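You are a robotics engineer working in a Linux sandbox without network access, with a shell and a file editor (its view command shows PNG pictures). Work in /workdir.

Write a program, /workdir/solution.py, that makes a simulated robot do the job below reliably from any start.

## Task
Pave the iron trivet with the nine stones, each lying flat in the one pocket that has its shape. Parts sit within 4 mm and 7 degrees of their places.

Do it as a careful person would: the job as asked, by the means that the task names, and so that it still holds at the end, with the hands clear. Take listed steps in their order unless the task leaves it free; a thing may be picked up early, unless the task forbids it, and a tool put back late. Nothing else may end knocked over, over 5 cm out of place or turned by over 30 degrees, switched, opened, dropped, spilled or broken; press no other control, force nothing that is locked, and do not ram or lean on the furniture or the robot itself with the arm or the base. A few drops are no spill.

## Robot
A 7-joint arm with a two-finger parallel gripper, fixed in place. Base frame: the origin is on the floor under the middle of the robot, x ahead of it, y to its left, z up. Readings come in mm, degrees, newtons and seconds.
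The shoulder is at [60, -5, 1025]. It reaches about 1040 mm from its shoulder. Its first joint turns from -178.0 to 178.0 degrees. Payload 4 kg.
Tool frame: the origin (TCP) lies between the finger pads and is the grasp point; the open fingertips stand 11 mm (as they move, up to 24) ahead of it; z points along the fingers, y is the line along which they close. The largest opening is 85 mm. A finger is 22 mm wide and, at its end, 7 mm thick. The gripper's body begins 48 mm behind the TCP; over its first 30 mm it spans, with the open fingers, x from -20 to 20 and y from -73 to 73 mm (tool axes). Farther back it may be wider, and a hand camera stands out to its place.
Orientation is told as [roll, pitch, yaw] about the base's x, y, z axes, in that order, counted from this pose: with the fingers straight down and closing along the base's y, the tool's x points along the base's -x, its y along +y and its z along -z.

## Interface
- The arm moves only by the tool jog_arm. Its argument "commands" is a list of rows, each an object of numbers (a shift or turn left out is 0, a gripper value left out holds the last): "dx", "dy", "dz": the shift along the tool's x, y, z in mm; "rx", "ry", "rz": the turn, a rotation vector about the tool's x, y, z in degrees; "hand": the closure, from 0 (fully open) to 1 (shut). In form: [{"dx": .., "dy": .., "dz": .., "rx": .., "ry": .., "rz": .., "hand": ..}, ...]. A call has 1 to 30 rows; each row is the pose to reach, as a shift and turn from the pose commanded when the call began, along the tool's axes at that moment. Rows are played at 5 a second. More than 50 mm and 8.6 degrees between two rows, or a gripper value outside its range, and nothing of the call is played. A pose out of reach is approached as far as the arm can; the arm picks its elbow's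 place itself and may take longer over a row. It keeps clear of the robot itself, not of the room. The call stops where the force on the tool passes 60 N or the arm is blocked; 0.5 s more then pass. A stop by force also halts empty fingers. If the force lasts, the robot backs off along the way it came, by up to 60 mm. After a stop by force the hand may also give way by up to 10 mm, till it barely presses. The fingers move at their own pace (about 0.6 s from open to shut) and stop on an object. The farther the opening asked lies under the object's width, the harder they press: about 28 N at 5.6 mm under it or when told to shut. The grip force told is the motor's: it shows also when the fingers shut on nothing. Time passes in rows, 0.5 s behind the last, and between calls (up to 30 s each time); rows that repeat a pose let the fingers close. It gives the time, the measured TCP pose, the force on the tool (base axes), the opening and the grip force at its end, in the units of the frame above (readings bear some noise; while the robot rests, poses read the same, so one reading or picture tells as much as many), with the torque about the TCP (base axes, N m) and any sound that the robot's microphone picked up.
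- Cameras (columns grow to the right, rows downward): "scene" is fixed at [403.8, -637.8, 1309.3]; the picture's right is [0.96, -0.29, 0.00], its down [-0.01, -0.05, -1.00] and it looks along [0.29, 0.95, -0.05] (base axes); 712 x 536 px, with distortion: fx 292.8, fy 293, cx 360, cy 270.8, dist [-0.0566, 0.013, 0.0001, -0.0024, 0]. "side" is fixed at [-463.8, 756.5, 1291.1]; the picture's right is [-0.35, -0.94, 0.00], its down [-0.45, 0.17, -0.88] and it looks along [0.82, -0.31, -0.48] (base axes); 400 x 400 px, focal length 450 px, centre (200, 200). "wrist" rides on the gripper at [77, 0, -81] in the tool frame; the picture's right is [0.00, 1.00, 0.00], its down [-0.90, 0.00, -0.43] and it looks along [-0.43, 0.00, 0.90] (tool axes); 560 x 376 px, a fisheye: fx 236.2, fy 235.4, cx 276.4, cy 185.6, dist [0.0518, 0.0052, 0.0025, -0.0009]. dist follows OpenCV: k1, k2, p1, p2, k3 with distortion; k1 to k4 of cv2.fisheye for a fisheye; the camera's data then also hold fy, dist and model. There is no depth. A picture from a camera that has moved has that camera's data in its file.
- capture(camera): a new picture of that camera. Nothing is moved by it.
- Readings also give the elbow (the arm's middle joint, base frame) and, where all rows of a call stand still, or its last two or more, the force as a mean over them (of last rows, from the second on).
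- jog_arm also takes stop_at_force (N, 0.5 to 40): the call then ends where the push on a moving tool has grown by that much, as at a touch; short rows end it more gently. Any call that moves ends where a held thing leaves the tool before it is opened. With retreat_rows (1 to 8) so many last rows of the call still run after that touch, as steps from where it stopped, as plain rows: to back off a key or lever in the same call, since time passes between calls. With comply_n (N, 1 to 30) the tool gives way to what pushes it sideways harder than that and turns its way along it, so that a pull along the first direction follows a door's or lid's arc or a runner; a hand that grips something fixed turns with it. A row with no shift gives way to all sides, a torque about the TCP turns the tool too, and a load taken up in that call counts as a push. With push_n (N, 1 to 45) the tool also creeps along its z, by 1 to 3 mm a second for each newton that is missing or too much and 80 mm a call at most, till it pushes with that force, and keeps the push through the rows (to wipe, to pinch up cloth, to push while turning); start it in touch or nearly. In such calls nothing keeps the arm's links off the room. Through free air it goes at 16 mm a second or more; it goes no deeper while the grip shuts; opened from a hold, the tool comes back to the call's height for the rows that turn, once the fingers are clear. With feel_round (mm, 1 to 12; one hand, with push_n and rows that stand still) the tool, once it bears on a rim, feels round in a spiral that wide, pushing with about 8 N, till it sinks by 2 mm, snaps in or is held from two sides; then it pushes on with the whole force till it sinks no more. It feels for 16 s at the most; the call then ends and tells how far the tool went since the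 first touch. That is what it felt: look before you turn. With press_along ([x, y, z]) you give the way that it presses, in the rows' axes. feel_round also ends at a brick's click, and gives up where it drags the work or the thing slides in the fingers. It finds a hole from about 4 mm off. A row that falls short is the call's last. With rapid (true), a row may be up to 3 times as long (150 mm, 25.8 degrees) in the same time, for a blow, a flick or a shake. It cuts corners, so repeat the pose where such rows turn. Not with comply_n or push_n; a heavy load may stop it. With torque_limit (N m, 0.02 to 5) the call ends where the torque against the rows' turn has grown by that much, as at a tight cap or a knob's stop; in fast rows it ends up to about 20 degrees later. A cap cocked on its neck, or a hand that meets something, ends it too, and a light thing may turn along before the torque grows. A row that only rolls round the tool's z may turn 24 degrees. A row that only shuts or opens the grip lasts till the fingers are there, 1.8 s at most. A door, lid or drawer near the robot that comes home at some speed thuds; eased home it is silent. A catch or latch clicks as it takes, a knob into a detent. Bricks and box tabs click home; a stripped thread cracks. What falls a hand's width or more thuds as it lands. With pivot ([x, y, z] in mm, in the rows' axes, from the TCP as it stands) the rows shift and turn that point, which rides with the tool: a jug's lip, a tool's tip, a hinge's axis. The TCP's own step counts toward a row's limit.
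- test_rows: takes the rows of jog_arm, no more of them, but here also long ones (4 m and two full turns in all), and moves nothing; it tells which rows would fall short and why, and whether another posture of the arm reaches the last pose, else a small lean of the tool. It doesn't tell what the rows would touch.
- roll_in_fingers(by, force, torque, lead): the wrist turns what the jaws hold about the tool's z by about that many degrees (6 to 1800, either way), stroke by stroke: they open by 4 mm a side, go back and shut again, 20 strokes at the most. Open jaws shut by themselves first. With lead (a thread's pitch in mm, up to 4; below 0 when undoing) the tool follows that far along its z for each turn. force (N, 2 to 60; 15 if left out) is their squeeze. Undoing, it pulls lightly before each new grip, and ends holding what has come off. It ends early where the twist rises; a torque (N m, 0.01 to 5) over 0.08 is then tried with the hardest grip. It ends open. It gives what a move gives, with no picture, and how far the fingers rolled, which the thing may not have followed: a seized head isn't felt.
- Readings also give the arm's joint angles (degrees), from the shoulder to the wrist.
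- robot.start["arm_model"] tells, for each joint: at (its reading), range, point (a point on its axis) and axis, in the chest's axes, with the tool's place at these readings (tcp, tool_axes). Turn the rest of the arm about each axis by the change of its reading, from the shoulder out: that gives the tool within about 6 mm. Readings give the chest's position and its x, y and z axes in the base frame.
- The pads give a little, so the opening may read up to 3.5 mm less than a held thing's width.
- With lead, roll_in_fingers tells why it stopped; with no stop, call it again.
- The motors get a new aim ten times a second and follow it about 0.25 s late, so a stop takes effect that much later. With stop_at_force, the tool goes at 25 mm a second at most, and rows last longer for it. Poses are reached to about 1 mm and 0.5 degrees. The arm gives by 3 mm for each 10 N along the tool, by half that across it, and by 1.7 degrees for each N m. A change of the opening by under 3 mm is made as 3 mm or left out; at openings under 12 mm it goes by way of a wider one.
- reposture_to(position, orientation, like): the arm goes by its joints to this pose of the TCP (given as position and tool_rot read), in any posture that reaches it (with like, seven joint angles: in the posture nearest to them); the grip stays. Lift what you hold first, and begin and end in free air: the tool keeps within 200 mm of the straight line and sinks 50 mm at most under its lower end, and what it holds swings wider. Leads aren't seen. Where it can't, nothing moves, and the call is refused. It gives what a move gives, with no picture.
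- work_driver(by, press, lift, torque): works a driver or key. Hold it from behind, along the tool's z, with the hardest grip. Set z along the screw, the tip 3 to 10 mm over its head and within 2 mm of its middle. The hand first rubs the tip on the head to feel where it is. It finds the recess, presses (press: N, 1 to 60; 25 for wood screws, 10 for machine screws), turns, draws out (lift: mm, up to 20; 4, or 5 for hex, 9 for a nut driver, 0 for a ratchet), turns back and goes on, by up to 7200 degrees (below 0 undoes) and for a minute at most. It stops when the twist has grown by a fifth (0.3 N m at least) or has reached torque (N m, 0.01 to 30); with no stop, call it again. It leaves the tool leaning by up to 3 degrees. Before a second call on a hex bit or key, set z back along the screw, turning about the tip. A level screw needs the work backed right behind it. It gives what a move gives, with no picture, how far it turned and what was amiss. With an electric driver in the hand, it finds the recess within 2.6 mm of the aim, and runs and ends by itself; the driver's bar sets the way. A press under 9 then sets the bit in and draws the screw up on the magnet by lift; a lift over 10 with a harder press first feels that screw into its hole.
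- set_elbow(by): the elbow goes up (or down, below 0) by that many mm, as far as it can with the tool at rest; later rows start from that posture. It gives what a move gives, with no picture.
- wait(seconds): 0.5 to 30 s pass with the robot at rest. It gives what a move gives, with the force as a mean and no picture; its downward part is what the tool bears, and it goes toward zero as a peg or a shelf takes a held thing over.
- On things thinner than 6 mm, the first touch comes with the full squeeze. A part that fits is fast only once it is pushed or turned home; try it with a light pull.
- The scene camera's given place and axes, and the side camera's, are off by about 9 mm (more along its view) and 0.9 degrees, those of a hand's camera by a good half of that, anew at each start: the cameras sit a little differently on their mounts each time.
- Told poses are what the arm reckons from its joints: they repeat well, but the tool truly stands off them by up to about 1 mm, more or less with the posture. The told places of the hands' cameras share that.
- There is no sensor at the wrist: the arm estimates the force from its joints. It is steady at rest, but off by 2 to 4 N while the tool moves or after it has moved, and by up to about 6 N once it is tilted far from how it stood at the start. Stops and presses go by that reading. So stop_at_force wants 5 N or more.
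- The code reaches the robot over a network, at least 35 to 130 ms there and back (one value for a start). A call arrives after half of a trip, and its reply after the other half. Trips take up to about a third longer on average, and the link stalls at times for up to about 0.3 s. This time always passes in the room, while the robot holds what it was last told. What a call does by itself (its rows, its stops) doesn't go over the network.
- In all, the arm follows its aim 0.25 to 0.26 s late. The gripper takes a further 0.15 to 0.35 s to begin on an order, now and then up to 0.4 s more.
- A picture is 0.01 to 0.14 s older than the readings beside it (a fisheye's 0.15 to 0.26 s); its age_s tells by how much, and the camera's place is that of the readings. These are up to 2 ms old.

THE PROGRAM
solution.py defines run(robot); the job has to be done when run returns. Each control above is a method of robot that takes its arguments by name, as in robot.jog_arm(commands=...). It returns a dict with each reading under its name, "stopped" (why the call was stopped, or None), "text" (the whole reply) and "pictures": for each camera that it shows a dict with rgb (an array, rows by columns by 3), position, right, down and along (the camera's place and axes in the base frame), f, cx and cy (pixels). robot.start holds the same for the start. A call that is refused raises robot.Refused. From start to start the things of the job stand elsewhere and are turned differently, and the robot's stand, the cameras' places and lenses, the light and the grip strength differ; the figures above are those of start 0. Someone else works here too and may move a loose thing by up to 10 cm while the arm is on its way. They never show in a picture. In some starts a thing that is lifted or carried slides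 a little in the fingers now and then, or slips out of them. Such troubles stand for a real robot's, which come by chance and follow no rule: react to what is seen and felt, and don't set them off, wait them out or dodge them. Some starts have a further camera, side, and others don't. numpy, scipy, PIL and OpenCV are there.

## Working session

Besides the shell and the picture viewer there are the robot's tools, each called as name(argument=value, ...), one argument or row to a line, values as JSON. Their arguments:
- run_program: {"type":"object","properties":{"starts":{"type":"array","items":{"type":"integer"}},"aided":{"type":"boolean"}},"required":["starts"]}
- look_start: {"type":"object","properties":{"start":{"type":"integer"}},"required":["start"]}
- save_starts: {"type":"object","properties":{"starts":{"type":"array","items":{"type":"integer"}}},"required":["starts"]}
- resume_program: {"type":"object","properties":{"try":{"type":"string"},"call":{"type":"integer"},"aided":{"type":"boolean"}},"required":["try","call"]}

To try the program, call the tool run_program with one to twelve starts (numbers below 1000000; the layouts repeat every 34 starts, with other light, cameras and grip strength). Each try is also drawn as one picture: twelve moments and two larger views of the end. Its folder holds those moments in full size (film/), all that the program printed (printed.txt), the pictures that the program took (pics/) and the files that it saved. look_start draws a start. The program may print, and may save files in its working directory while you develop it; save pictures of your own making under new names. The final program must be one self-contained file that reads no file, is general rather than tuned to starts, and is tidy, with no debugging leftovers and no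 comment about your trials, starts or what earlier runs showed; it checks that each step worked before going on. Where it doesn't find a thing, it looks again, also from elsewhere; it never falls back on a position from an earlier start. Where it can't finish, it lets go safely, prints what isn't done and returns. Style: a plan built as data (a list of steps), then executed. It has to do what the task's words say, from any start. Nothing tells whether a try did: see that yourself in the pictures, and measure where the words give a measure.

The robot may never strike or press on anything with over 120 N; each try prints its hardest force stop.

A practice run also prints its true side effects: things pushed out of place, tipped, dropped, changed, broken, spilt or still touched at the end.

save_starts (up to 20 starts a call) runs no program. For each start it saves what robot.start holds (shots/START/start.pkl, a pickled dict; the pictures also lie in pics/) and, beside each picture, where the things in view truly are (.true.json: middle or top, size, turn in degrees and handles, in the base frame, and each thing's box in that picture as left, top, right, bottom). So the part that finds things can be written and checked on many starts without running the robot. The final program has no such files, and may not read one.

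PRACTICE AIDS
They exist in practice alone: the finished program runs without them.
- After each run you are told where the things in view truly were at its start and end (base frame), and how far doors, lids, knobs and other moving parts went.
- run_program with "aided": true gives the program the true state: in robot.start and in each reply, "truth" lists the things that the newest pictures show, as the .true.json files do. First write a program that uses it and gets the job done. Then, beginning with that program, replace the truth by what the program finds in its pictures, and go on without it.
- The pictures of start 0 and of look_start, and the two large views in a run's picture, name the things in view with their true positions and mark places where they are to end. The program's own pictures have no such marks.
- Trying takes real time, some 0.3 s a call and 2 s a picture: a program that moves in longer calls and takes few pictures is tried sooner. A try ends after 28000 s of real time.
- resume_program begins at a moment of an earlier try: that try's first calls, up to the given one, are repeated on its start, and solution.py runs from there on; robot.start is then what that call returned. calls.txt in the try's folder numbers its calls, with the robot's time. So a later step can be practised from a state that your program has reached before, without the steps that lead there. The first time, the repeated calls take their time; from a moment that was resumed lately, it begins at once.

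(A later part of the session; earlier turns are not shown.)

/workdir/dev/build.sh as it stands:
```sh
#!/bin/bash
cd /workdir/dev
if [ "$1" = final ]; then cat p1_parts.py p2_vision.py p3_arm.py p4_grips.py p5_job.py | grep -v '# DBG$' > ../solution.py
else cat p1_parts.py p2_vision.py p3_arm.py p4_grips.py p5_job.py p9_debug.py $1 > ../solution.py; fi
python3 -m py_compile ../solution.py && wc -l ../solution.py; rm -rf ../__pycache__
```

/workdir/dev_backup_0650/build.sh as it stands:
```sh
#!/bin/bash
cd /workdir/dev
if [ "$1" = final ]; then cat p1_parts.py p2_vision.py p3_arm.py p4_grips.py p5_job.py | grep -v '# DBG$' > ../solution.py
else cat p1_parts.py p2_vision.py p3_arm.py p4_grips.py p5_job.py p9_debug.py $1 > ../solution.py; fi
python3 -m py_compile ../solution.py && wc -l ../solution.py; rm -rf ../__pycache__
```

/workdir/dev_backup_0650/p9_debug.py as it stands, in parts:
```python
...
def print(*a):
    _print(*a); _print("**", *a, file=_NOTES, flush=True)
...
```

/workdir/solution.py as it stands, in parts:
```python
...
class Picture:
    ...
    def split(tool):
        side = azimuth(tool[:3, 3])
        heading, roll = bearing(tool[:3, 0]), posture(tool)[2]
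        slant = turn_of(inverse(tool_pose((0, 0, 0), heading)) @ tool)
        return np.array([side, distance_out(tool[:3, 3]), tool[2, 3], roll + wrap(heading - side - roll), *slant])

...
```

```bash
cd /workdir && sed -n 760,1150p solution.py
```

```text
    """The turn that tips an upright stone in a direction, over its foremost foot."""
    pivot = pose_of((*(towards * (stone.polygon @ towards).max()), -STONE_HEIGHT))
    return pivot @ pose_of(turn=(-angle * towards[1], angle * towards[0], 0)) @ inverse(pivot)


def righting_grips(stone):
    """Grips on a stone that has fallen over, with which it is leant so far that it settles the right way up.

    One that lies upside down may have to be laid elsewhere first; one that stands is taken by its faces.
    """
    def from_below(grip):
        return pose_of((0, 0, -STONE_HEIGHT)) @ np.diag([1, 1, -1, 1]) @ grip.hold @ np.diag([1, -1, 1, 1])

    grips = [Grip(from_below(grip), grip.width, grip.cost + 20, UPSIDE_DOWN) for grip in grips_of(stone)]
    for lean, lean_back in ((58, 48), (58, 38), (50, 48)):
        for grip in grips_of(stone, [lean], GRIP_DEPTH + 3):
            tipped = tipping(stone, unit(grip.hold[:2, 2]), 180 - lean - lean_back)
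            grips.append(Grip(from_below(grip), grip.width, grip.cost - (lean + lean_back - 100) / 4, UPRIGHT, tipped))
    for rest in stone.standing:
        up = rest[2, :2]
        crest = min(offset / (normal @ up)
                    for normal, offset in zip(stone.normals, stone.offsets) if normal @ up > 0.01)
        for heading, lean in itertools.product((0, 180), (0, 15, 30)):
            tips = inverse(rest) @ tool_pose((0, 0, rest[2, 3] + crest - 13), heading, lean)
            hold = tips @ pose_of((0, 0, -tip_length(STONE_HEIGHT)))
            grips.append(Grip(hold, STONE_HEIGHT, 0.0, UPRIGHT, tipping(stone, -up, 50)))
    return grips


def room(points, obstacles):
    """The least distance from the points to any (prism, pose)."""
    return min((shape.distance(pose, points).min() for shape, pose in obstacles), default=np.inf)


# ---------------------------------------------------------------------------- the job

TABLE_GUESS = 760.0     # a dining table's height, to begin the search with; the true one is measured
SURE = 0.72             # the agreement of edges from which a part is taken as found,
LIKELY = 0.6            # and as still being where it is expected
CLEARANCE = 20.0        # under a carried stone
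ATTEMPTS = 7            # for each stone


class Setback(Exception):
    """A step did not work out; the plan has to be made anew."""


def viewpoint(spot, height, turn=0.0, lean=12.0, aside=0.0):
    """A tool pose from which the camera, "height" over the spot, sees it clear of the fingers."""
    heading = azimuth(spot) + turn
    tool = tool_pose((0, 0, 0), heading, lean)
    camera = (spot + (0, 0, height) + toward(heading) * height * np.tan(np.radians(13 - lean))
              + toward(heading + 90) * aside)
    return within_reach(pose_of(camera - apply(tool, CAMERA_ON_TOOL)) @ tool)


def misfit(stone, pose, goal):
    """How far the stone's corners are from where they would be at the goal: sideways, and in height."""
    shifts = apply(inverse(goal) @ pose, stone.bottom) - stone.bottom
    return np.linalg.norm(shifts[:, :2], axis=1).max(), np.abs(shifts[:, 2]).max()


def is_upright(pose):
    return tilt_of(pose) < 55


def merit(fit, enough=0.7):
    """A fit's score, lowered if too little of the part is in view."""
    return fit.score * min(1, fit.seen / enough)


def crowding(spare):
    """The cost of having only so much room beside the fingers."""
    return np.inf if spare < -1.2 else 0.5 * max(0.0, 2.5 - spare) ** 2


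def clusters(points, reach):
    """The points in groups, each point within "reach" of another of its group."""
    groups = []
    for point in points:
        near = [group for group in groups if min(np.linalg.norm(point - other) for other in group) < reach]
        groups = [group for group in groups if not any(group is other for other in near)] + [sum(near, [point])]
    return groups


class Job:
    """What is known of the table, and the steps that a plan is made of."""

    def __init__(self, robot):
        self.robot = robot
        self.arm = Arm(robot)
        self.grips = {stone: grips_of(stone) for stone in STONES}
        self.righting_grips = {stone: righting_grips(stone) for stone in STONES}
        self.mount = np.eye(4)
        self.trivet = None      # its pose
        self.trivet_in_doubt = True
        self.calibrated = False
        self.loose = {}         # stone: pose
        self.seated = {}        # stone: pose in the trivet's frame
        self.last_seen = {}     # stone: position
        self.unfound = set()    # stones that the last search did not find
        self.failed_grips = []  # tool poses at which a stone could not be taken
        self.floors = []        # outlines of tray floor where a stone may be set down
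        self.held = None        # the stone in the hand,
        self.grip = None        # the grip it was taken with,
        self.in_hand = None     # its pose in the tool frame,
        self.taken_from = None  # and where it lay
        self.inspected = False
        self.setbacks = dict.fromkeys([None, *STONES], 0)

    # ------------------------------------------------------------------------ what lies where

    @property
    def table(self):
        return TABLE_GUESS if self.trivet is None else self.trivet[2, 3] - TRIVET_HEIGHT

    @property
    def tray_level(self):
        """The height of the top of a stone that lies on a tray."""
        return self.table + TRAY_FLOOR + STONE_HEIGHT

    def stones_about(self, but=None):
        poses = {**self.loose, **{stone: self.trivet @ pose for stone, pose in self.seated.items()}}
        return [(stone, pose) for stone, pose in poses.items() if stone is not but]

    def safe_height(self):
        """Over everything that lies about, with room to spare."""
        tops = [stone.heights(pose).max() for stone, pose in self.stones_about()]
        return max([self.table + TRIVET_HEIGHT + STONE_HEIGHT - POCKET_DEPTH, *tops]) + CLEARANCE

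    def is_seated(self, stone, pose):
        """A stone that is not flat in its pocket has an edge on the rim, a whole pocket's depth too high."""
        return max(misfit(stone, pose, self.trivet @ stone.seat)) < POCKET_DEPTH / 2

    def missing(self):
        return [stone for stone in STONES if stone not in self.loose and stone not in self.seated]

    def record(self, stone, pose):
        self.forget(stone)
        self.unfound.discard(stone)
        self.last_seen[stone] = pose[:3, 3]
        if self.is_seated(stone, pose):
            self.seated[stone] = inverse(self.trivet) @ pose
        else:
            self.loose[stone] = pose

    def forget(self, stone):
        self.loose.pop(stone, None)
        self.seated.pop(stone, None)

    def over_trivet(self, pose):
        return cv2.pointPolygonTest(np.float32(TRIVET_OUTLINE), tuple((inverse(self.trivet) @ pose)[:2, 3]), True) > 8

    def could_lie(self, stone, pose):
        """Whether a stone can rest so. Empty pockets and flat things that share its outline lie too low."""
        ground = self.table + (TRIVET_HEIGHT - POCKET_DEPTH if self.over_trivet(pose) else 0)
        return ground - 4 < stone.heights(pose).min() < self.table + 55

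    def is_in_the_way(self, stone):
        pose = self.loose[stone]
        return (stone.heights(pose).max() > self.tray_level + 6
                or room(apply(pose, stone.skin), [(TRIVET, raised(self.trivet, 15))]) < 5)

    # ------------------------------------------------------------------------ moving and looking

    def lowest_point(self, tool):
        points = finger_points(self.arm.opening)
        if self.held:
            points = np.vstack([points, apply(self.in_hand, self.held.skin)])
        return apply(tool, points)[:, 2].min()

    def above(self, tool):
        return raised(tool, max(0, self.safe_height() - self.lowest_point(tool)))

    def clear_of(self, stone, pose, tool):
        """The tool, drawn up from the stone until the fingertips are just over it."""
        tips = apply(tool, finger_points(self.arm.opening))[:, 2].min()
        return drawn_up(tool, stone.heights(pose).max() - tips + 6)

    def check_hold(self):
        if self.held and not self.arm.gripping:
            self.last_seen[self.held] = apply(self.arm.pose, self.in_hand[:3, 3])
            self.held = None
            raise Setback("the stone slipped out of the fingers")

    def rise(self):
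        if self.safe_height() - self.lowest_point(self.arm.aim) > 3:
            self.arm.line(within_reach(self.above(self.arm.aim)), step=12)
            self.check_hold()

    def go(self, goal, opening=None):
        """Rises, and travels to the goal over everything that lies about."""
        self.rise()
        for _ in range(2):
            arrived = self.arm.travel(goal, opening, 28 if self.held else 40)
            self.check_hold()
            if arrived:
                return
        raise Setback("the arm did not get there")

    def look(self):
        return Picture(self.robot.capture(camera="wrist")["pictures"]["wrist"], self.arm.reading, self.mount)

    def look_from(self, *viewpoints):
        pictures = []
        for tool in viewpoints:
            self.go(tool, FULL_OPENING)
            pictures.append(self.look())
        return pictures

    def fit_stone(self, stone, pictures, guess, spread, reaches=(6, 4, 3, 2, 2), frame=None):
        """Fits a stone, leaving out the edges that are sunk in the trivet or lie under another stone."""
        from_below = apply(inverse(guess), pictures[0].camera[:3, 3])[2] < -STONE_HEIGHT / 2
        wire = stone.wire_from_below if from_below else stone.wire
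        if abs(guess[2, 2]) < 0.55:
            wire = wire_of(wire, corner_run(stone, 12))
        showing = (wire.kind == TOP) | (TRIVET.distance(self.trivet, apply(guess, wire.points)) > -1.5)
        covers = [apply(pose, other.skin) for other, pose in self.stones_about(but=stone)
                  if middle_of(pose)[2] > middle_of(guess)[2] + 5 and np.linalg.norm((pose - guess)[:2, 3]) < 60]
        masks = [picture.between_fingers if stone is self.held else picture.without(covers) if covers else picture.clear
                 for picture in pictures]
        return fit_wire(list(zip(pictures, masks)), Wire(*(column[showing] for column in wire)),
                        guess, spread, reaches, frame)

    def measure(self, stone, pictures, guess):
        """Fits a loose stone. It is taken to rest flat, and on a tray, unless the pictures clearly say otherwise."""
        free = max((self.fit_stone(stone, pictures, guess, FREE, reaches) for reaches in ((3, 2, 2), (7, 5, 3, 2, 2))),
                   key=merit)
        flat = self.fit_stone(stone, pictures, stone.settled(free.pose), FLAT_ANY_HEIGHT, (4, 3, 2, 2))
        if gap(free.pose, stone.settled(free.pose))[1] > 5 and free.score > flat.score + 0.05:
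            return free
        rise = self.table + TRAY_FLOOR - stone.heights(flat.pose).min()
        if -5 < rise < 3.5 and not self.over_trivet(flat.pose):
            return flat._replace(pose=self.fit_stone(stone, pictures, raised(flat.pose, rise), FLAT, (4, 3, 2)).pose)
        return flat

    def trivet_mask(self, picture, stones):
        clouds = [apply(pose, stone.skin) for stone, pose in stones]
        if self.held:
            clouds.append(apply(picture.tool @ self.in_hand, self.held.skin))
        return picture.without(clouds)

    def place_trivet(self, pose):
        """Takes over where the trivet stands; its height stays as it was measured from several sides."""
        height = self.trivet[2, 3] if self.calibrated else pose[2, 3]
        self.trivet = levelled(raised(pose, height - pose[2, 3]))

    def follow_trivet(self, picture):
        """The trivet's pose in this picture, or None if it is not where it was."""
        fit = fit_wire([(picture, self.trivet_mask(picture, self.stones_about()))], trivet_wire(self.seated),
                       self.trivet, (3, 3, 0.4, 0.08, 0.08, 1), (5, 3, 2, 2))
        if fit.score < 0.5 or fit.seen < 0.05:
            return None
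        self.place_trivet(fit.pose)
        return fit.pose

    def spot_trivet(self, picture, around, half):
        """Searches a picture for the trivet, along with the stones that are seated in it."""
        wire = wire_of(trivet_wire(self.seated),
                       *(edge_run(apply(pose, stone.top)[:, :2], 2.5, TOP, stone.seat[2, 3], -STONE_HEIGHT)
                         for stone, pose in self.seated.items()))
        mask = self.trivet_mask(picture, self.loose.items())

        def best_of(guesses):
            return max((fit_wire([(picture, mask)], wire, guess, FLAT_ANY_HEIGHT) for guess in guesses),
                       key=lambda fit: merit(fit, 0.4))

        planes = [raised(pose_of(around), rise) for rise in (0, -15, 15)]
        best = best_of(guess for plane in planes for guess in match_outlines(picture, wire, plane, half, 3, 4, 4, mask))
        best = best_of(best.pose @ pose_of(turn=(0, 0, angle)) for angle in (0, 90, 180, 270))
        return best.pose if best.score > LIKELY and best.seen > 0.3 else None

    def was_near(self, stone, spot):
        return stone in self.last_seen and np.linalg.norm((self.last_seen[stone] - spot)[:2]) < 100

    def locate(self, spot, least_score):
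        """Looks at a spot from several sides: records the missing stones that show there and checks the known ones."""
        spot, missing = np.array([*spot[:2], self.tray_level]), self.missing()
        views = [viewpoint(spot, 225, aside=aside) for aside in (-60, 60)]
        if any(self.was_near(stone, spot) for stone in missing):
            views.append(viewpoint(spot, 225, lean=32 if distance_out(spot) > 600 else -8))
        pictures = self.look_from(*views)
        known = {stone: pose for stone, pose in self.loose.items() if np.linalg.norm(pose[:3, 3] - spot) < 150}
        self.search(pictures, spot, least_score)
        for stone, pose in known.items():
            fit = self.measure(stone, pictures, pose)
            if fit.score > LIKELY:
                self.record(stone, fit.pose)
            elif fit.seen > 0.5:
                self.forget(stone)
        if self.missing() != missing:
            self.search(pictures, spot, least_score)

    def search(self, pictures, spot, least_score):
        """Records the missing stones that all the pictures show near the spot; those far off have to match better."""
        def rank(fit):
            return merit(fit) - max(0, np.linalg.norm(fit.pose[:2, 3] - spot[:2]) - 130) / 500

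        def is_free(pose):
            return all(np.linalg.norm(middle_of(pose) - middle_of(other)) > 16 for _, other in self.stones_about())

        found = []
        for stone in self.missing():
            for guesses in self.guesses(stone, pictures, spot):
                fits = [self.measure(stone, pictures, guess) for guess in guesses]
                fits = [fit for fit in fits if self.could_lie(stone, fit.pose) and is_free(fit.pose)]
                found += [(stone, fit) for fit in fits]
                if any(rank(fit) > SURE + 0.03 for fit in fits):
                    break
        for stone, fit in sorted(found, key=lambda entry: -rank(entry[1]) - 0.03 * is_upright(entry[1].pose)):
            if rank(fit) > least_score and stone in self.missing() and is_free(fit.pose):
                self.record(stone, fit.pose)

    def guesses(self, stone, pictures, spot):
        """Batches of poses near the spot at which the stone may show. One seen before may have fallen over since."""
        mirrored = Wire(*(column * (1, -1, 1) for column in stone.wire[:-1]), stone.wire.kind)
        fits = []
        for picture, rise in zip(pictures, (0, 12, 5)):
            plane = raised(pose_of(spot), rise)
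            poses = match_outlines(picture, stone.wire, plane, 170, 2, 6, 6, picture.clear)
            if stone in self.last_seen:
                poses += [raised(pose, -STONE_HEIGHT) @ UPSIDE_DOWN
                          for pose in match_outlines(picture, mirrored, plane, 170, 2, 6, 6, picture.clear)]
            fits += [self.fit_stone(stone, [picture], pose, (10, 10, 10, 3, 3, 10), (4, 3, 2)) for pose in poses]
        yield [fit.pose for fit in fits if fit.score > 0.45]
        if self.was_near(stone, spot):
            for ground in (TRAY_FLOOR / 2, TRIVET_HEIGHT, STONE_HEIGHT + 7, TRIVET_HEIGHT - POCKET_DEPTH):
                yield match_standing(pictures, stone, (*spot[:2], self.table + ground), 100, 12)

    def glimpse(self, spot):
        """Where a picture from high over the spot seems to show the missing stones."""
        picture, = self.look_from(viewpoint(spot, 370))
        plane, places = pose_of((*spot[:2], self.tray_level)), []
        for stone in self.missing():
            guesses = match_outlines(picture, stone.wire, plane, 480, 2, 6, 6, picture.clear)
            taken = [self.trivet @ stone.seat] + [pose for _, pose in self.stones_about()]
            fits = [self.fit_stone(stone, [picture], guess, (10, 10, 0.5, 0.01, 0.01, 10), (3, 2, 2))
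                    for guess in guesses if all(np.linalg.norm((guess - pose)[:2, 3]) > 20 for pose in taken)]
            places += [fit.pose[:3, 3] for fit in sorted(fits, key=merit)[-1:] if merit(fit) > LIKELY]
        return places

    # ------------------------------------------------------------------------ choosing grips

    def pick_opening(self, stone, pose, grip):
        """The opening with which the fingers come down round the stone, and the room that this leaves them."""
        obstacles = self.stones_about(but=stone) + [(TRIVET, raised(self.trivet, -4))]
        best = (-np.inf, 0)
        for extra in (18, 12, 8, RELEASE):
            opening = min(grip.width + extra, FULL_OPENING)
            points = apply(pose @ grip.hold, hand_points(opening))
            spare = min(room(points, obstacles), points[:, 2].min() - self.table, extra / 2)
            best = max(best, (spare, opening))
        return best[1], best[0]

    def pick_cost(self, stone, pose, grip):
        tool = pose @ grip.hold
        cost = strain(tool, raised(tool, 45)) if tool[2, 2] < -0.45 else np.inf
        if cost < np.inf:
            cost += crowding(self.pick_opening(stone, pose, grip)[1])
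        for failed in self.failed_grips:
            if np.linalg.norm((failed - tool)[:3, 3]) < 25 and abs(failed[:3, 1] @ tool[:3, 1]) > 0.95:
                cost += 8
        return cost + grip.cost

    def can_pick(self, stone):
        return any(self.pick_cost(stone, self.loose[stone], grip) < np.inf for grip in self.grips[stone])

    def seat_rooms(self, stone, grip):
        """The arm's strain in seating the stone with this grip, and the fingers' room from each other seat."""
        tool = self.trivet @ stone.seat @ grip.hold
        points = apply(stone.seat @ grip.hold, finger_points(grip.width + RELEASE))
        return strain(tool, raised(tool, 40)), [room(points, [(other, other.seat)]) for other in STONES]

    def options(self, stone):
        """For each grip: the cost of picking, the strain of seating, and the cost of each neighbour's being there."""
        pose = self.loose.get(stone)
        picks = np.array([grip.cost if pose is None else self.pick_cost(stone, pose, grip)
                          for grip in self.grips[stone]])
        strains, rooms = zip(*(self.seat_rooms(stone, grip) for grip in self.grips[stone]))
        return picks, np.array(strains), np.vectorize(crowding)(rooms)

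    def best_route(self, stone, options, present):
        """The cheapest (cost, grip, whether to set the stone down and grip it anew) with these stones seated."""
        picks, strains, crowds = options
        seats = strains + crowds[:, [other in present for other in STONES]].max(1, initial=0)
        grips = self.grips[stone]
        direct = picks + seats
        relayed = picks.min() + min(seats + [grip.cost for grip in grips]) + 3 + 0.3 * (len(STONES) - len(present))
        if direct.min() <= relayed:
            return direct.min(), grips[direct.argmin()], False
        return relayed, grips[picks.argmin()], True
```

```bash
cd /workdir && sed -n 1150,1573p solution.py
```

```text
        return relayed, grips[picks.argmin()], True

    def routes(self, stones):
        """The stones as (stone, grip, regrip), in the order that leaves the fingers the most room."""
        options = {stone: self.options(stone) for stone in stones}
        in_the_way = set(filter(self.is_in_the_way, stones))
        best = {frozenset(): (0.0, [])}
        for _ in stones:
            longer = {}
            for done, (cost, order) in best.items():
                for stone in (stone for stone in stones if stone not in done):
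                    extra, grip, regrip = self.best_route(stone, options[stone], done | set(self.seated))
                    total = cost + min(extra, 1000) + 50 * len(in_the_way - done - {stone})
                    if total < longer.get(done | {stone}, (np.inf,))[0]:
                        longer[done | {stone}] = (total, order + [(stone, grip, regrip)])
            best = longer
        return best[frozenset(stones)][1]

    def exposure(self, tool):
        """The cost of a hand that leans low over parts of the table where other things may stand."""
        clear = cv2.convexHull(np.vstack([(0, 0), apply(self.trivet, TRIVET.top)[:, :2], *self.floors]).astype("f4"))
        x, y, z = apply(tool, (0, 0, -150))
        return max(0, -cv2.pointPolygonTest(clear, (x, y), True) - 20) / 10 if z < self.table + 145 else 0

    def onward_grips(self, stone, rest):
        """The best (cost, grip) with which to go on once the stone has been set down in this rest."""
        if rest is UPSIDE_DOWN:
            return [(grip.cost, grip) for grip in self.righting_grips[stone]
                    if grip.rest is UPRIGHT and (rest @ grip.hold)[2, 2] < -0.45]
        strains, rooms = zip(*(self.seat_rooms(stone, grip) for grip in self.grips[stone]))
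        crowds = np.vectorize(crowding)(rooms)[:, [other in self.seated for other in STONES]].max(1, initial=0)
        costs = crowds + strains + [grip.cost for grip in self.grips[stone]]
        return [(costs[i], self.grips[stone][i]) for i in np.argsort(costs)[:6]]

    def resting_place(self, stone, grip, hold, onward):
        """The best (cost, pose) in which to let the stone go: over a free place on a tray, turned for the next grip."""
        others = self.stones_about(but=stone) + [(TRIVET, raised(self.trivet, 15))]
        hand = hand_points(grip.width + SET_FREE)

        def free(points):
            return min(room(points, others), 30)

        def reach(tool):
            return strain(tool, raised(tool, 45)) + self.exposure(tool)

        spots = [(np.array([x, y, self.table + TRAY_FLOOR]), floor) for floor in self.floors
                 for x in np.arange(floor[:, 0].min(), floor[:, 0].max(), 15)
                 for y in np.arange(floor[:, 1].min(), floor[:, 1].max(), 15)]
        ring = np.array([38 * toward(angle) for angle in range(0, 360, 30)]) + (0, 0, STONE_HEIGHT / 2)
        spots.sort(key=lambda entry: abs(distance_out(entry[0]) - 570) / 30 - free(entry[0] + ring)
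                   - 3 * min(0, cv2.pointPolygonTest(entry[1], tuple(entry[0][:2]), True) - 33))
        best = (np.inf, self.taken_from)
        for (spot, _), angle in itertools.product(spots[:5], range(0, 360, 15)):
            pose = pose_of(spot, (0, 0, angle)) @ grip.rest
            tool = pose @ grip.tipped @ hold
            cost = reach(tool)
            if cost < best[0] and apply(tool, hand)[:, 2].min() > spot[2] + 1:
                cost += 2 * crowding(free(np.vstack([apply(pose, stone.skin), apply(tool, hand)])) - 2)
                cost += min(100, *(later + reach(pose @ following.hold) for later, following in onward))
                if cost < best[0]:
                    best = (cost, pose @ grip.tipped)
        return best

    def righting_grip(self, stone):
        """The best grip on a stone that has fallen over."""
        pose = self.loose[stone]
        onward = {id(rest): self.onward_grips(stone, rest) for rest in (UPRIGHT, UPSIDE_DOWN)}

        def pick_cost(grip):
            tool = pose @ grip.hold
            return self.pick_cost(stone, pose, grip) + self.exposure(tool) + (tilt_of(tool @ TOOL_DOWN) / 40) ** 2

        best = (np.inf, self.righting_grips[stone][0])
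        for grip in sorted(self.righting_grips[stone], key=pick_cost)[:12]:
            if pick_cost(grip) < best[0]:
                cost = pick_cost(grip) + self.resting_place(stone, grip, grip.hold, onward[id(grip.rest)])[0]
                best = min(best, (cost, grip), key=lambda entry: entry[0])
        return best[1]

    # ------------------------------------------------------------------------ steps that look

    def take_posture(self):
        """Puts the elbow up and the wrist straight, well over the table."""
        self.withdraw(240)
        side = azimuth(self.arm.pose[:3, 3])
        for out, height, turn in ((430, 50, 0), (380, 100, 0), (480, 50, -20), (480, 50, 20)):
            goal = tool_pose(SHOULDER + out * toward(side + turn) + (0, 0, height), side + turn, 12)
            if self.arm.take_posture(goal):
                return
        if not self.arm.in_posture():
            raise Setback("the arm is not in its working posture")

    def find_trivet(self):
        """Looks where the trivet was; else searches the table from high up, and then looks closely."""
        def rough_places():
            if self.trivet is not None:
                yield self.trivet[:3, 3]
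            side = azimuth(self.arm.pose[:3, 3])
            for rises, turn in itertools.product(((0,), (45, -45, 90, -90)), (0, 30, -30, 60, -60)):
                spot = SHOULDER + 600 * toward(np.clip(side + turn, -60, 95))
                spot[2] = self.table + TRIVET_HEIGHT
                picture, = self.look_from(viewpoint(spot, 380))
                for rise in rises:
                    seen = self.spot_trivet(picture, spot + (0, 0, rise), 480)
                    if seen is not None:
                        yield seen[:3, 3]

        for place in rough_places():
            pose = self.spot_trivet(*self.look_from(viewpoint(place, 250)), place, 150)
            if pose is not None:
                self.place_trivet(pose)
                self.trivet_in_doubt = False
                return
        raise Setback("the trivet was not found")

    def calibrate_camera(self):
        """Measures how the camera sits on the hand, from views of the trivet with the hand shifted, turned, leaning."""
        sightings = []
        middle = self.trivet[:3, 3]
        views = [viewpoint(middle, 240, aside=aside) for aside in (-200, 200)]
        views += [viewpoint(middle, 195, turn, lean)
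                  for turn, lean in ((80, -12), (80, 33), (0, 8), (-80, 33), (-80, -12))]
        for picture in self.look_from(*views):
            pose = self.spot_trivet(picture, middle, 120)
            if pose is not None:
                sightings.append((picture, pose))
        if len(sightings) >= len(views) - 1:
            mount, trivet, miss = calibrate(sightings, trivet_wire())
            if miss < 1.2:
                self.mount, self.trivet, self.calibrated = mount, trivet, True
                return
        raise Setback("the views of the trivet do not agree")

    def find_stones(self):
        """Looks where the missing stones were last seen, then over the whole table, then closely place by place."""
        def visit(places, least_score=SURE):
            for group in sorted(clusters(places, 135), key=lambda group: azimuth(group[0])):
                if self.missing():
                    self.locate((np.min(group, 0) + np.max(group, 0)) / 2, least_score)

        def last_places():
            return [self.last_seen[stone] for stone in self.missing() if stone in self.last_seen]

        def beside_trivet(aside, beyond=0):
            return self.trivet[:3, 3] + aside * toward(side + 90) + beyond * toward(side)

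        side = azimuth(self.trivet[:3, 3])
        visit(last_places())
        for aside in (0, 300, -300):
            if self.missing():
                visit(self.glimpse(beside_trivet(aside)))
        visit(last_places(), LIKELY)
        for beyond in (0, 140):
            visit([beside_trivet(aside, beyond) for aside in (-340, -170, 0, 170, 340)], LIKELY + 0.05)
        if not self.floors:
            self.note_floors()
        self.unfound = set(self.missing())
        for stone in self.unfound:
            print(f"{stone.name}: not found")
            self.setbacks[stone] += 2

    def note_floors(self):
        """What lies between the stones of one tray is that tray's floor."""
        for group in clusters([pose[:3, 3] for pose in self.loose.values()], 135):
            corners = [apply(pose, stone.top)[:, :2] for stone, pose in self.loose.items()
                       if any(np.array_equal(pose[:3, 3], point) for point in group)]
            self.floors.append(cv2.convexHull(np.vstack(corners).astype(np.float32))[:, 0])

    def inspect(self):
        """Measures every seated stone from three sides."""
        pictures = self.look_from(*(viewpoint(self.trivet[:3, 3], height, lean=lean, aside=aside)
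                                    for height, lean, aside in ((200, 5, -75), (200, 5, 75), (260, 22, 0))))
        if any(self.follow_trivet(picture) is None for picture in pictures):
            raise Setback("the trivet has been moved")
        for stone in list(self.seated):
            fit = self.fit_stone(stone, pictures, self.trivet @ stone.seat, FREE)
            if fit.score < SURE or not self.is_seated(stone, fit.pose):
                print(f"{stone.name}: it does not seem to lie flat in its pocket")
                self.forget(stone)
                self.setbacks[stone] += 1
        self.inspected = True

    # ------------------------------------------------------------------------ steps that handle a stone

    def confirm(self, stone, tool, opening):
        """Goes over a loose stone and measures it anew. A change in height or tilt takes more views to be believed."""
        expected = self.loose[stone]
        self.go(tool, opening)
        pictures = [self.look()]
        fit = self.measure(stone, pictures, expected)
        if fit.score > LIKELY and misfit(stone, fit.pose, expected)[1] > 2:
            pictures += self.look_from(*(viewpoint(expected[:3, 3], 200, aside=aside) for aside in (-70, 70)))
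            fit = self.measure(stone, pictures, expected)
            self.go(tool, opening)
        self.forget(stone)
        if merit(fit, 0.5) < LIKELY:
            raise Setback("the stone is not where it was")
        sideways, height = misfit(stone, fit.pose, expected)
        if sideways > 7 or height > 4:
            self.record(stone, fit.pose)
            raise Setback("the stone lies otherwise than it seemed to")
        return fit.pose

    def pick(self, stone, grip):
        if self.pick_cost(stone, self.loose[stone], grip) == np.inf:
            self.forget(stone)
            raise Setback("the fingers cannot get at the stone")
        opening, _ = self.pick_opening(stone, self.loose[stone], grip)
        pose = self.confirm(stone, within_reach(self.above(self.loose[stone] @ grip.hold)), opening)

        self.inspected = False
        grasp = pose @ grip.hold
        self.failed_grips.append(grasp)
        self.arm.line(self.clear_of(stone, pose, grasp))
        if self.arm.feel(grasp, 3) > 5:
            raise Setback("the fingers met something on the way down")
        self.arm.set_fingers(0)
        if not self.arm.gripping or abs(self.arm.opening - grip.width) > 7:
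            self.arm.set_fingers(opening)
            raise Setback("the fingers did not close on the stone")
        self.failed_grips.pop()
        self.held, self.grip, self.taken_from = stone, grip, pose
        self.in_hand = inverse(self.arm.pose) @ pose
        self.rise()
        self.see_in_hand(self.look())

    def see_in_hand(self, picture):
        """Measures how the stone sits in the fingers. It can slide along the pads and swing between them."""
        stone, expected = self.held, picture.tool @ self.in_hand
        pads = picture.tool @ pose_of((0, 0, tip_length(picture.opening) - 5))

        def rank(fit):
            return merit(fit) - 0.007 * min(12, max(misfit(stone, fit.pose, expected)))

        fits = [self.fit_stone(stone, [picture], expected, (2, 0.8, 1.5, 0.5, 2, 1.5), reaches, pads)
                for reaches in ((2, 2, 2), (4, 3, 2, 2), (8, 5, 3, 2, 2))]
        if max(fits, key=rank).score < 0.82:
            guesses = [pads @ pose_of((slide, 0, sink), (0, swing, 0)) @ inverse(pads) @ expected
                       for slide in (0, -6, 6, -12, 12) for sink in (0, 6) for swing in (0, -10, 10, -22, 22, -36, 36)]
            fits += [self.fit_stone(stone, [picture], guess, (5, 0.8, 5, 0.5, 6, 1.5), (7, 4, 3, 2, 2), pads)
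                     for guess in guesses]
        fit = max(fits, key=rank)
        if fit.score < 0.55:
            self.arm.reading = self.robot.wait(seconds=0.5)
            self.check_hold()
            raise Setback("the stone cannot be made out in the fingers")
        self.in_hand = inverse(picture.tool) @ fit.pose

    def aim_at_pocket(self, stone):
        """Looks at the held stone and the trivet together; gives the stone's seat, or None if the trivet is gone."""
        picture = self.look()
        self.see_in_hand(picture)
        trivet = self.follow_trivet(picture)
        if trivet is None:
            return None
        seat = trivet @ stone.seat
        tool = seat @ inverse(self.in_hand)
        fingers = apply(tool, finger_points(self.arm.opening + RELEASE + 1))
        if posture(tool)[0] > STRETCH_LIMIT + 5 or posture(tool)[1] < BEND_LIMIT - 8:
            raise Setback("the pocket is out of reach with this grip")
        if room(fingers, self.stones_about()) < -1.5 or fingers[:, 2].min() < trivet[2, 3] - 4.5:
            raise Setback("the fingers have no room with this grip")
        if room(apply(raised(seat, 5), stone.skin), self.stones_about()) < 0:
            raise Setback("another stone lies over the pocket")
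        return seat

    def carry(self, stone):
        """Brings the stone over its pocket, turned to fit. If the trivet has been moved, finds it from higher up."""
        for _ in range(3):
            self.go(within_reach(self.above(self.trivet @ stone.seat @ inverse(self.in_hand))))
            if self.aim_at_pocket(stone) is not None:
                return
            self.go(within_reach(raised(self.arm.aim, 110)))
            pose = self.spot_trivet(self.look(), self.trivet[:3, 3], 200)
            if pose is None:
                break
            self.place_trivet(pose)
        raise Setback("the trivet is not where it was")

    def insert(self, stone):
        """Lines the stone up just over the rim and lowers it by feel, until it is seen to be in the pocket."""
        hover = POCKET_DEPTH + 3
        for _ in range(6):
            self.arm.feel(raised(self.trivet @ stone.seat @ inverse(self.in_hand), hover), 5, 12)
            self.check_hold()
            seat = self.aim_at_pocket(stone)
            if seat is None:
                self.carry(stone)
                continue
            lined_up = max(misfit(stone, self.arm.pose @ self.in_hand, raised(seat, hover))) < 2.5
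            if lined_up and self.lower(stone, seat):
                return
        raise Setback("the stone does not go into its pocket")

    def lower(self, stone, seat):
        """Lowers the stone from just over the rim; tells whether it went in, and else lifts it again."""
        tool = seat @ inverse(self.in_hand)
        for _ in range(3):
            if misfit(stone, self.arm.pose @ self.in_hand, seat)[0] < 0.5:
                break
            self.arm.line(raised(tool, POCKET_DEPTH + 2.5))
        over_ribs = self.trivet[2, 3] + 0.5 - apply(tool, finger_points(self.arm.opening))[:, 2].min()
        self.arm.feel(raised(tool, max(over_ribs, 0)), 1.2)
        self.check_hold()
        self.see_in_hand(self.look())
        sideways, height = misfit(stone, self.arm.pose @ self.in_hand, seat)
        if height < POCKET_DEPTH - 2.5 and sideways < 3:
            return True
        self.arm.line(raised(self.arm.aim, 8), step=6)
        self.check_hold()
        self.see_in_hand(self.look())
        return False

    def let_go(self, extra):
        """Opens the fingers a little and rises clear of the stone."""
        stone, pose = self.held, self.arm.pose @ self.in_hand
        self.last_seen[stone] = pose[:3, 3]
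        self.held = None
        for more in (1, 4, 10):
            self.arm.set_fingers(min(FULL_OPENING, self.arm.opening + extra + more))
            if self.arm.reading["grip_force"] < 3:
                break
        self.arm.line(self.clear_of(stone, pose, self.arm.aim), step=6)
        self.rise()

    def release(self, stone):
        self.let_go(RELEASE)
        seat = self.trivet @ stone.seat
        fit = self.fit_stone(stone, [self.look()], seat, (3, 3, 0.3, 0.3, 0.3, 3), (4, 3, 2, 2))
        if fit.score < SURE or not self.is_seated(stone, fit.pose):
            raise Setback("the stone does not seem to lie flat in its pocket")
        self.record(stone, fit.pose)

    def set_down(self, stone):
        """Lays the held stone on a tray, to be gripped anew."""
        hold = inverse(self.in_hand)
        cost, pose = self.resting_place(stone, self.grip, hold, self.onward_grips(stone, self.grip.rest))
        tool = within_reach(pose @ hold)
        self.go(within_reach(self.above(tool)))
        self.arm.feel(raised(tool, 12), 5)
        self.arm.feel(raised(tool, -7), 2.5)
        self.setbacks[stone] += 0.5
        self.check_hold()
        self.let_go(SET_FREE)

    # ------------------------------------------------------------------------ safety

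    def free_hand(self):
        """Puts down whatever the hand holds: on a tray if the arm gets there, else gently where it is."""
        try:
            if self.held:
                self.set_down(self.held)
        except (Setback, self.robot.Refused):
            if self.held:
                drop = self.lowest_point(self.arm.aim) - self.table
                self.arm.feel(raised(self.arm.aim, -drop), 3, 6)
                self.let_go(SET_FREE)

    def withdraw(self, height):
        """Takes the empty hand up to at least this height over the table."""
        self.free_hand()
        self.rise()
        lacking = self.table + height - self.arm.pose[2, 3]
        if lacking > 0:
            self.arm.line(within_reach(raised(self.arm.aim, lacking)), step=30)


# ---------------------------------------------------------------------------- the plan

# "stone" is the one that a setback in this step counts against.
Step = namedtuple("Step", "action arguments stone")


def make_plan(job):
    """The steps that lead on from what is known now; empty when nothing is left to do."""
    wanted = [stone for stone in STONES if stone not in job.seated and job.setbacks[stone] < ATTEMPTS]
    found = [stone for stone in wanted if stone in job.loose]
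    sought = [stone for stone in wanted if stone not in found and not (found and stone in job.unfound)]
    needs = [(job.take_posture, job.trivet is None or not job.arm.in_posture()),
             (job.find_trivet, job.trivet_in_doubt),
             (job.calibrate_camera, not job.calibrated),
             (job.find_stones, sought)]
    plan = [Step(action, (), None) for action, needed in needs if needed]
    if plan:
        return plan

    upright = [stone for stone in found if is_upright(job.loose[stone])]
    for stone in found:
        if stone not in upright and (job.is_in_the_way(stone) or not upright):
            return [Step(job.pick, (stone, job.righting_grip(stone)), stone), Step(job.set_down, (stone,), stone)]

    for stone, grip, regrip in job.routes([stone for stone in upright if job.can_pick(stone)] or upright):
        plan.append(Step(job.pick, (stone, grip), stone))
        if regrip:
            return plan + [Step(job.set_down, (stone,), stone)]
        plan += [Step(action, (stone,), stone) for action in (job.carry, job.insert, job.release)]
    if plan or not job.inspected:
        plan.append(Step(job.inspect, (), None))
    return plan


def execute(job, plan):
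    """Carries out the steps up to the first setback, which leaves the hand empty."""
    for step in plan:
        try:
            step.action(*step.arguments)
        except (Setback, job.robot.Refused) as setback:
            print(f"{step.stone.name if step.stone else step.action.__name__}: {setback}")
            job.setbacks[step.stone] += 1
            job.trivet_in_doubt = True
            job.free_hand()
            return


def run(robot):
    job = Job(robot)
    for _ in range(80):
        plan = make_plan(job)
        if not plan or job.setbacks[None] > ATTEMPTS:
            break
        execute(job, plan)
    job.withdraw(150)
    left = [stone.name for stone in STONES if stone not in job.seated]
    print("Not in their pockets: " + ", ".join(left) if left else "All nine stones lie in their pockets.")
```

```bash
cd /workdir && python3 - <<'E'
import ast,re,collections
src=open('solution.py').read()
t=ast.parse(src)
defs=[]
for n in ast.walk(t):
    if isinstance(n,(ast.FunctionDef,ast.ClassDef)): defs.append(n.name)
for n in t.body:
    if isinstance(n,ast.Assign):
        for x in ast.walk(n.targets[0]):
            if isinstance(x,ast.Name): defs.append(x.id)
    if isinstance(n,(ast.Import,ast.ImportFrom)):
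        for a in n.names: defs.append((a.asname or a.name).split('.')[0])
for d in defs:
    if len(re.findall(r'\b'+d+r'\b',src))<2: print('unused',d)
for f in ast.walk(t):
    if isinstance(f,ast.FunctionDef):
        st=set();ld=set()
        for x in ast.walk(f):
            if isinstance(x,ast.Name):
                (st if isinstance(x.ctx,ast.Store) else ld).add(x.id)
        for a in f.args.args: st.add(a.arg)
        u=st-ld-{'_','self'}
        if u: print(f.name,'unused locals',u)
attrs=collections.Counter(re.findall(r'\.(\w+)',src))
for a in set(re.findall(r'self\.(\w+)\s*=',src)):
    if attrs[a]<2: print('attr',a)
print('max line',max(map(len,src.splitlines())))
print(re.findall(r'note\(|DBG|open\(|truth|pickle|imwrite|\.save',src))
E
```

```text
unused run
set_down unused locals {'cost'}
max line 120
[]
```

```bash
cd /workdir/dev && grep -n "cost, pose = self.resting_place" -A4 p5_job.py && sed -i 's/        cost, pose = self.resting_place(stone, self.grip, hold/        _, pose = self.resting_place(stone, self.grip, hold/' p5_job.py && ./build.sh final && grep -n "self.resting_place" ../solution.py && cp ../solution.py final_candidate.py
```

```text
712:        cost, pose = self.resting_place(stone, self.grip, hold, self.onward_grips(stone, self.grip.rest))
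713-        note("  resting place", cost, pose)  # DBG
714-        tool = within_reach(pose @ hold)
715-        self.go(within_reach(self.above(tool)))
716-        self.arm.feel(raised(tool, 12), 5)
1573 ../solution.py
1225:                cost = pick_cost(grip) + self.resting_place(stone, grip, grip.hold, onward[id(grip.rest)])[0]
1486:        _, pose = self.resting_place(stone, self.grip, hold, self.onward_grips(stone, self.grip.rest))
```

```bash
cd /workdir/dev && sed -i 's/note("  resting place", cost, pose)/note("  resting place", _, pose)/' p5_job.py && ./build.sh final && cmp ../solution.py final_candidate.py && echo same
```

```text
1573 ../solution.py
same
```

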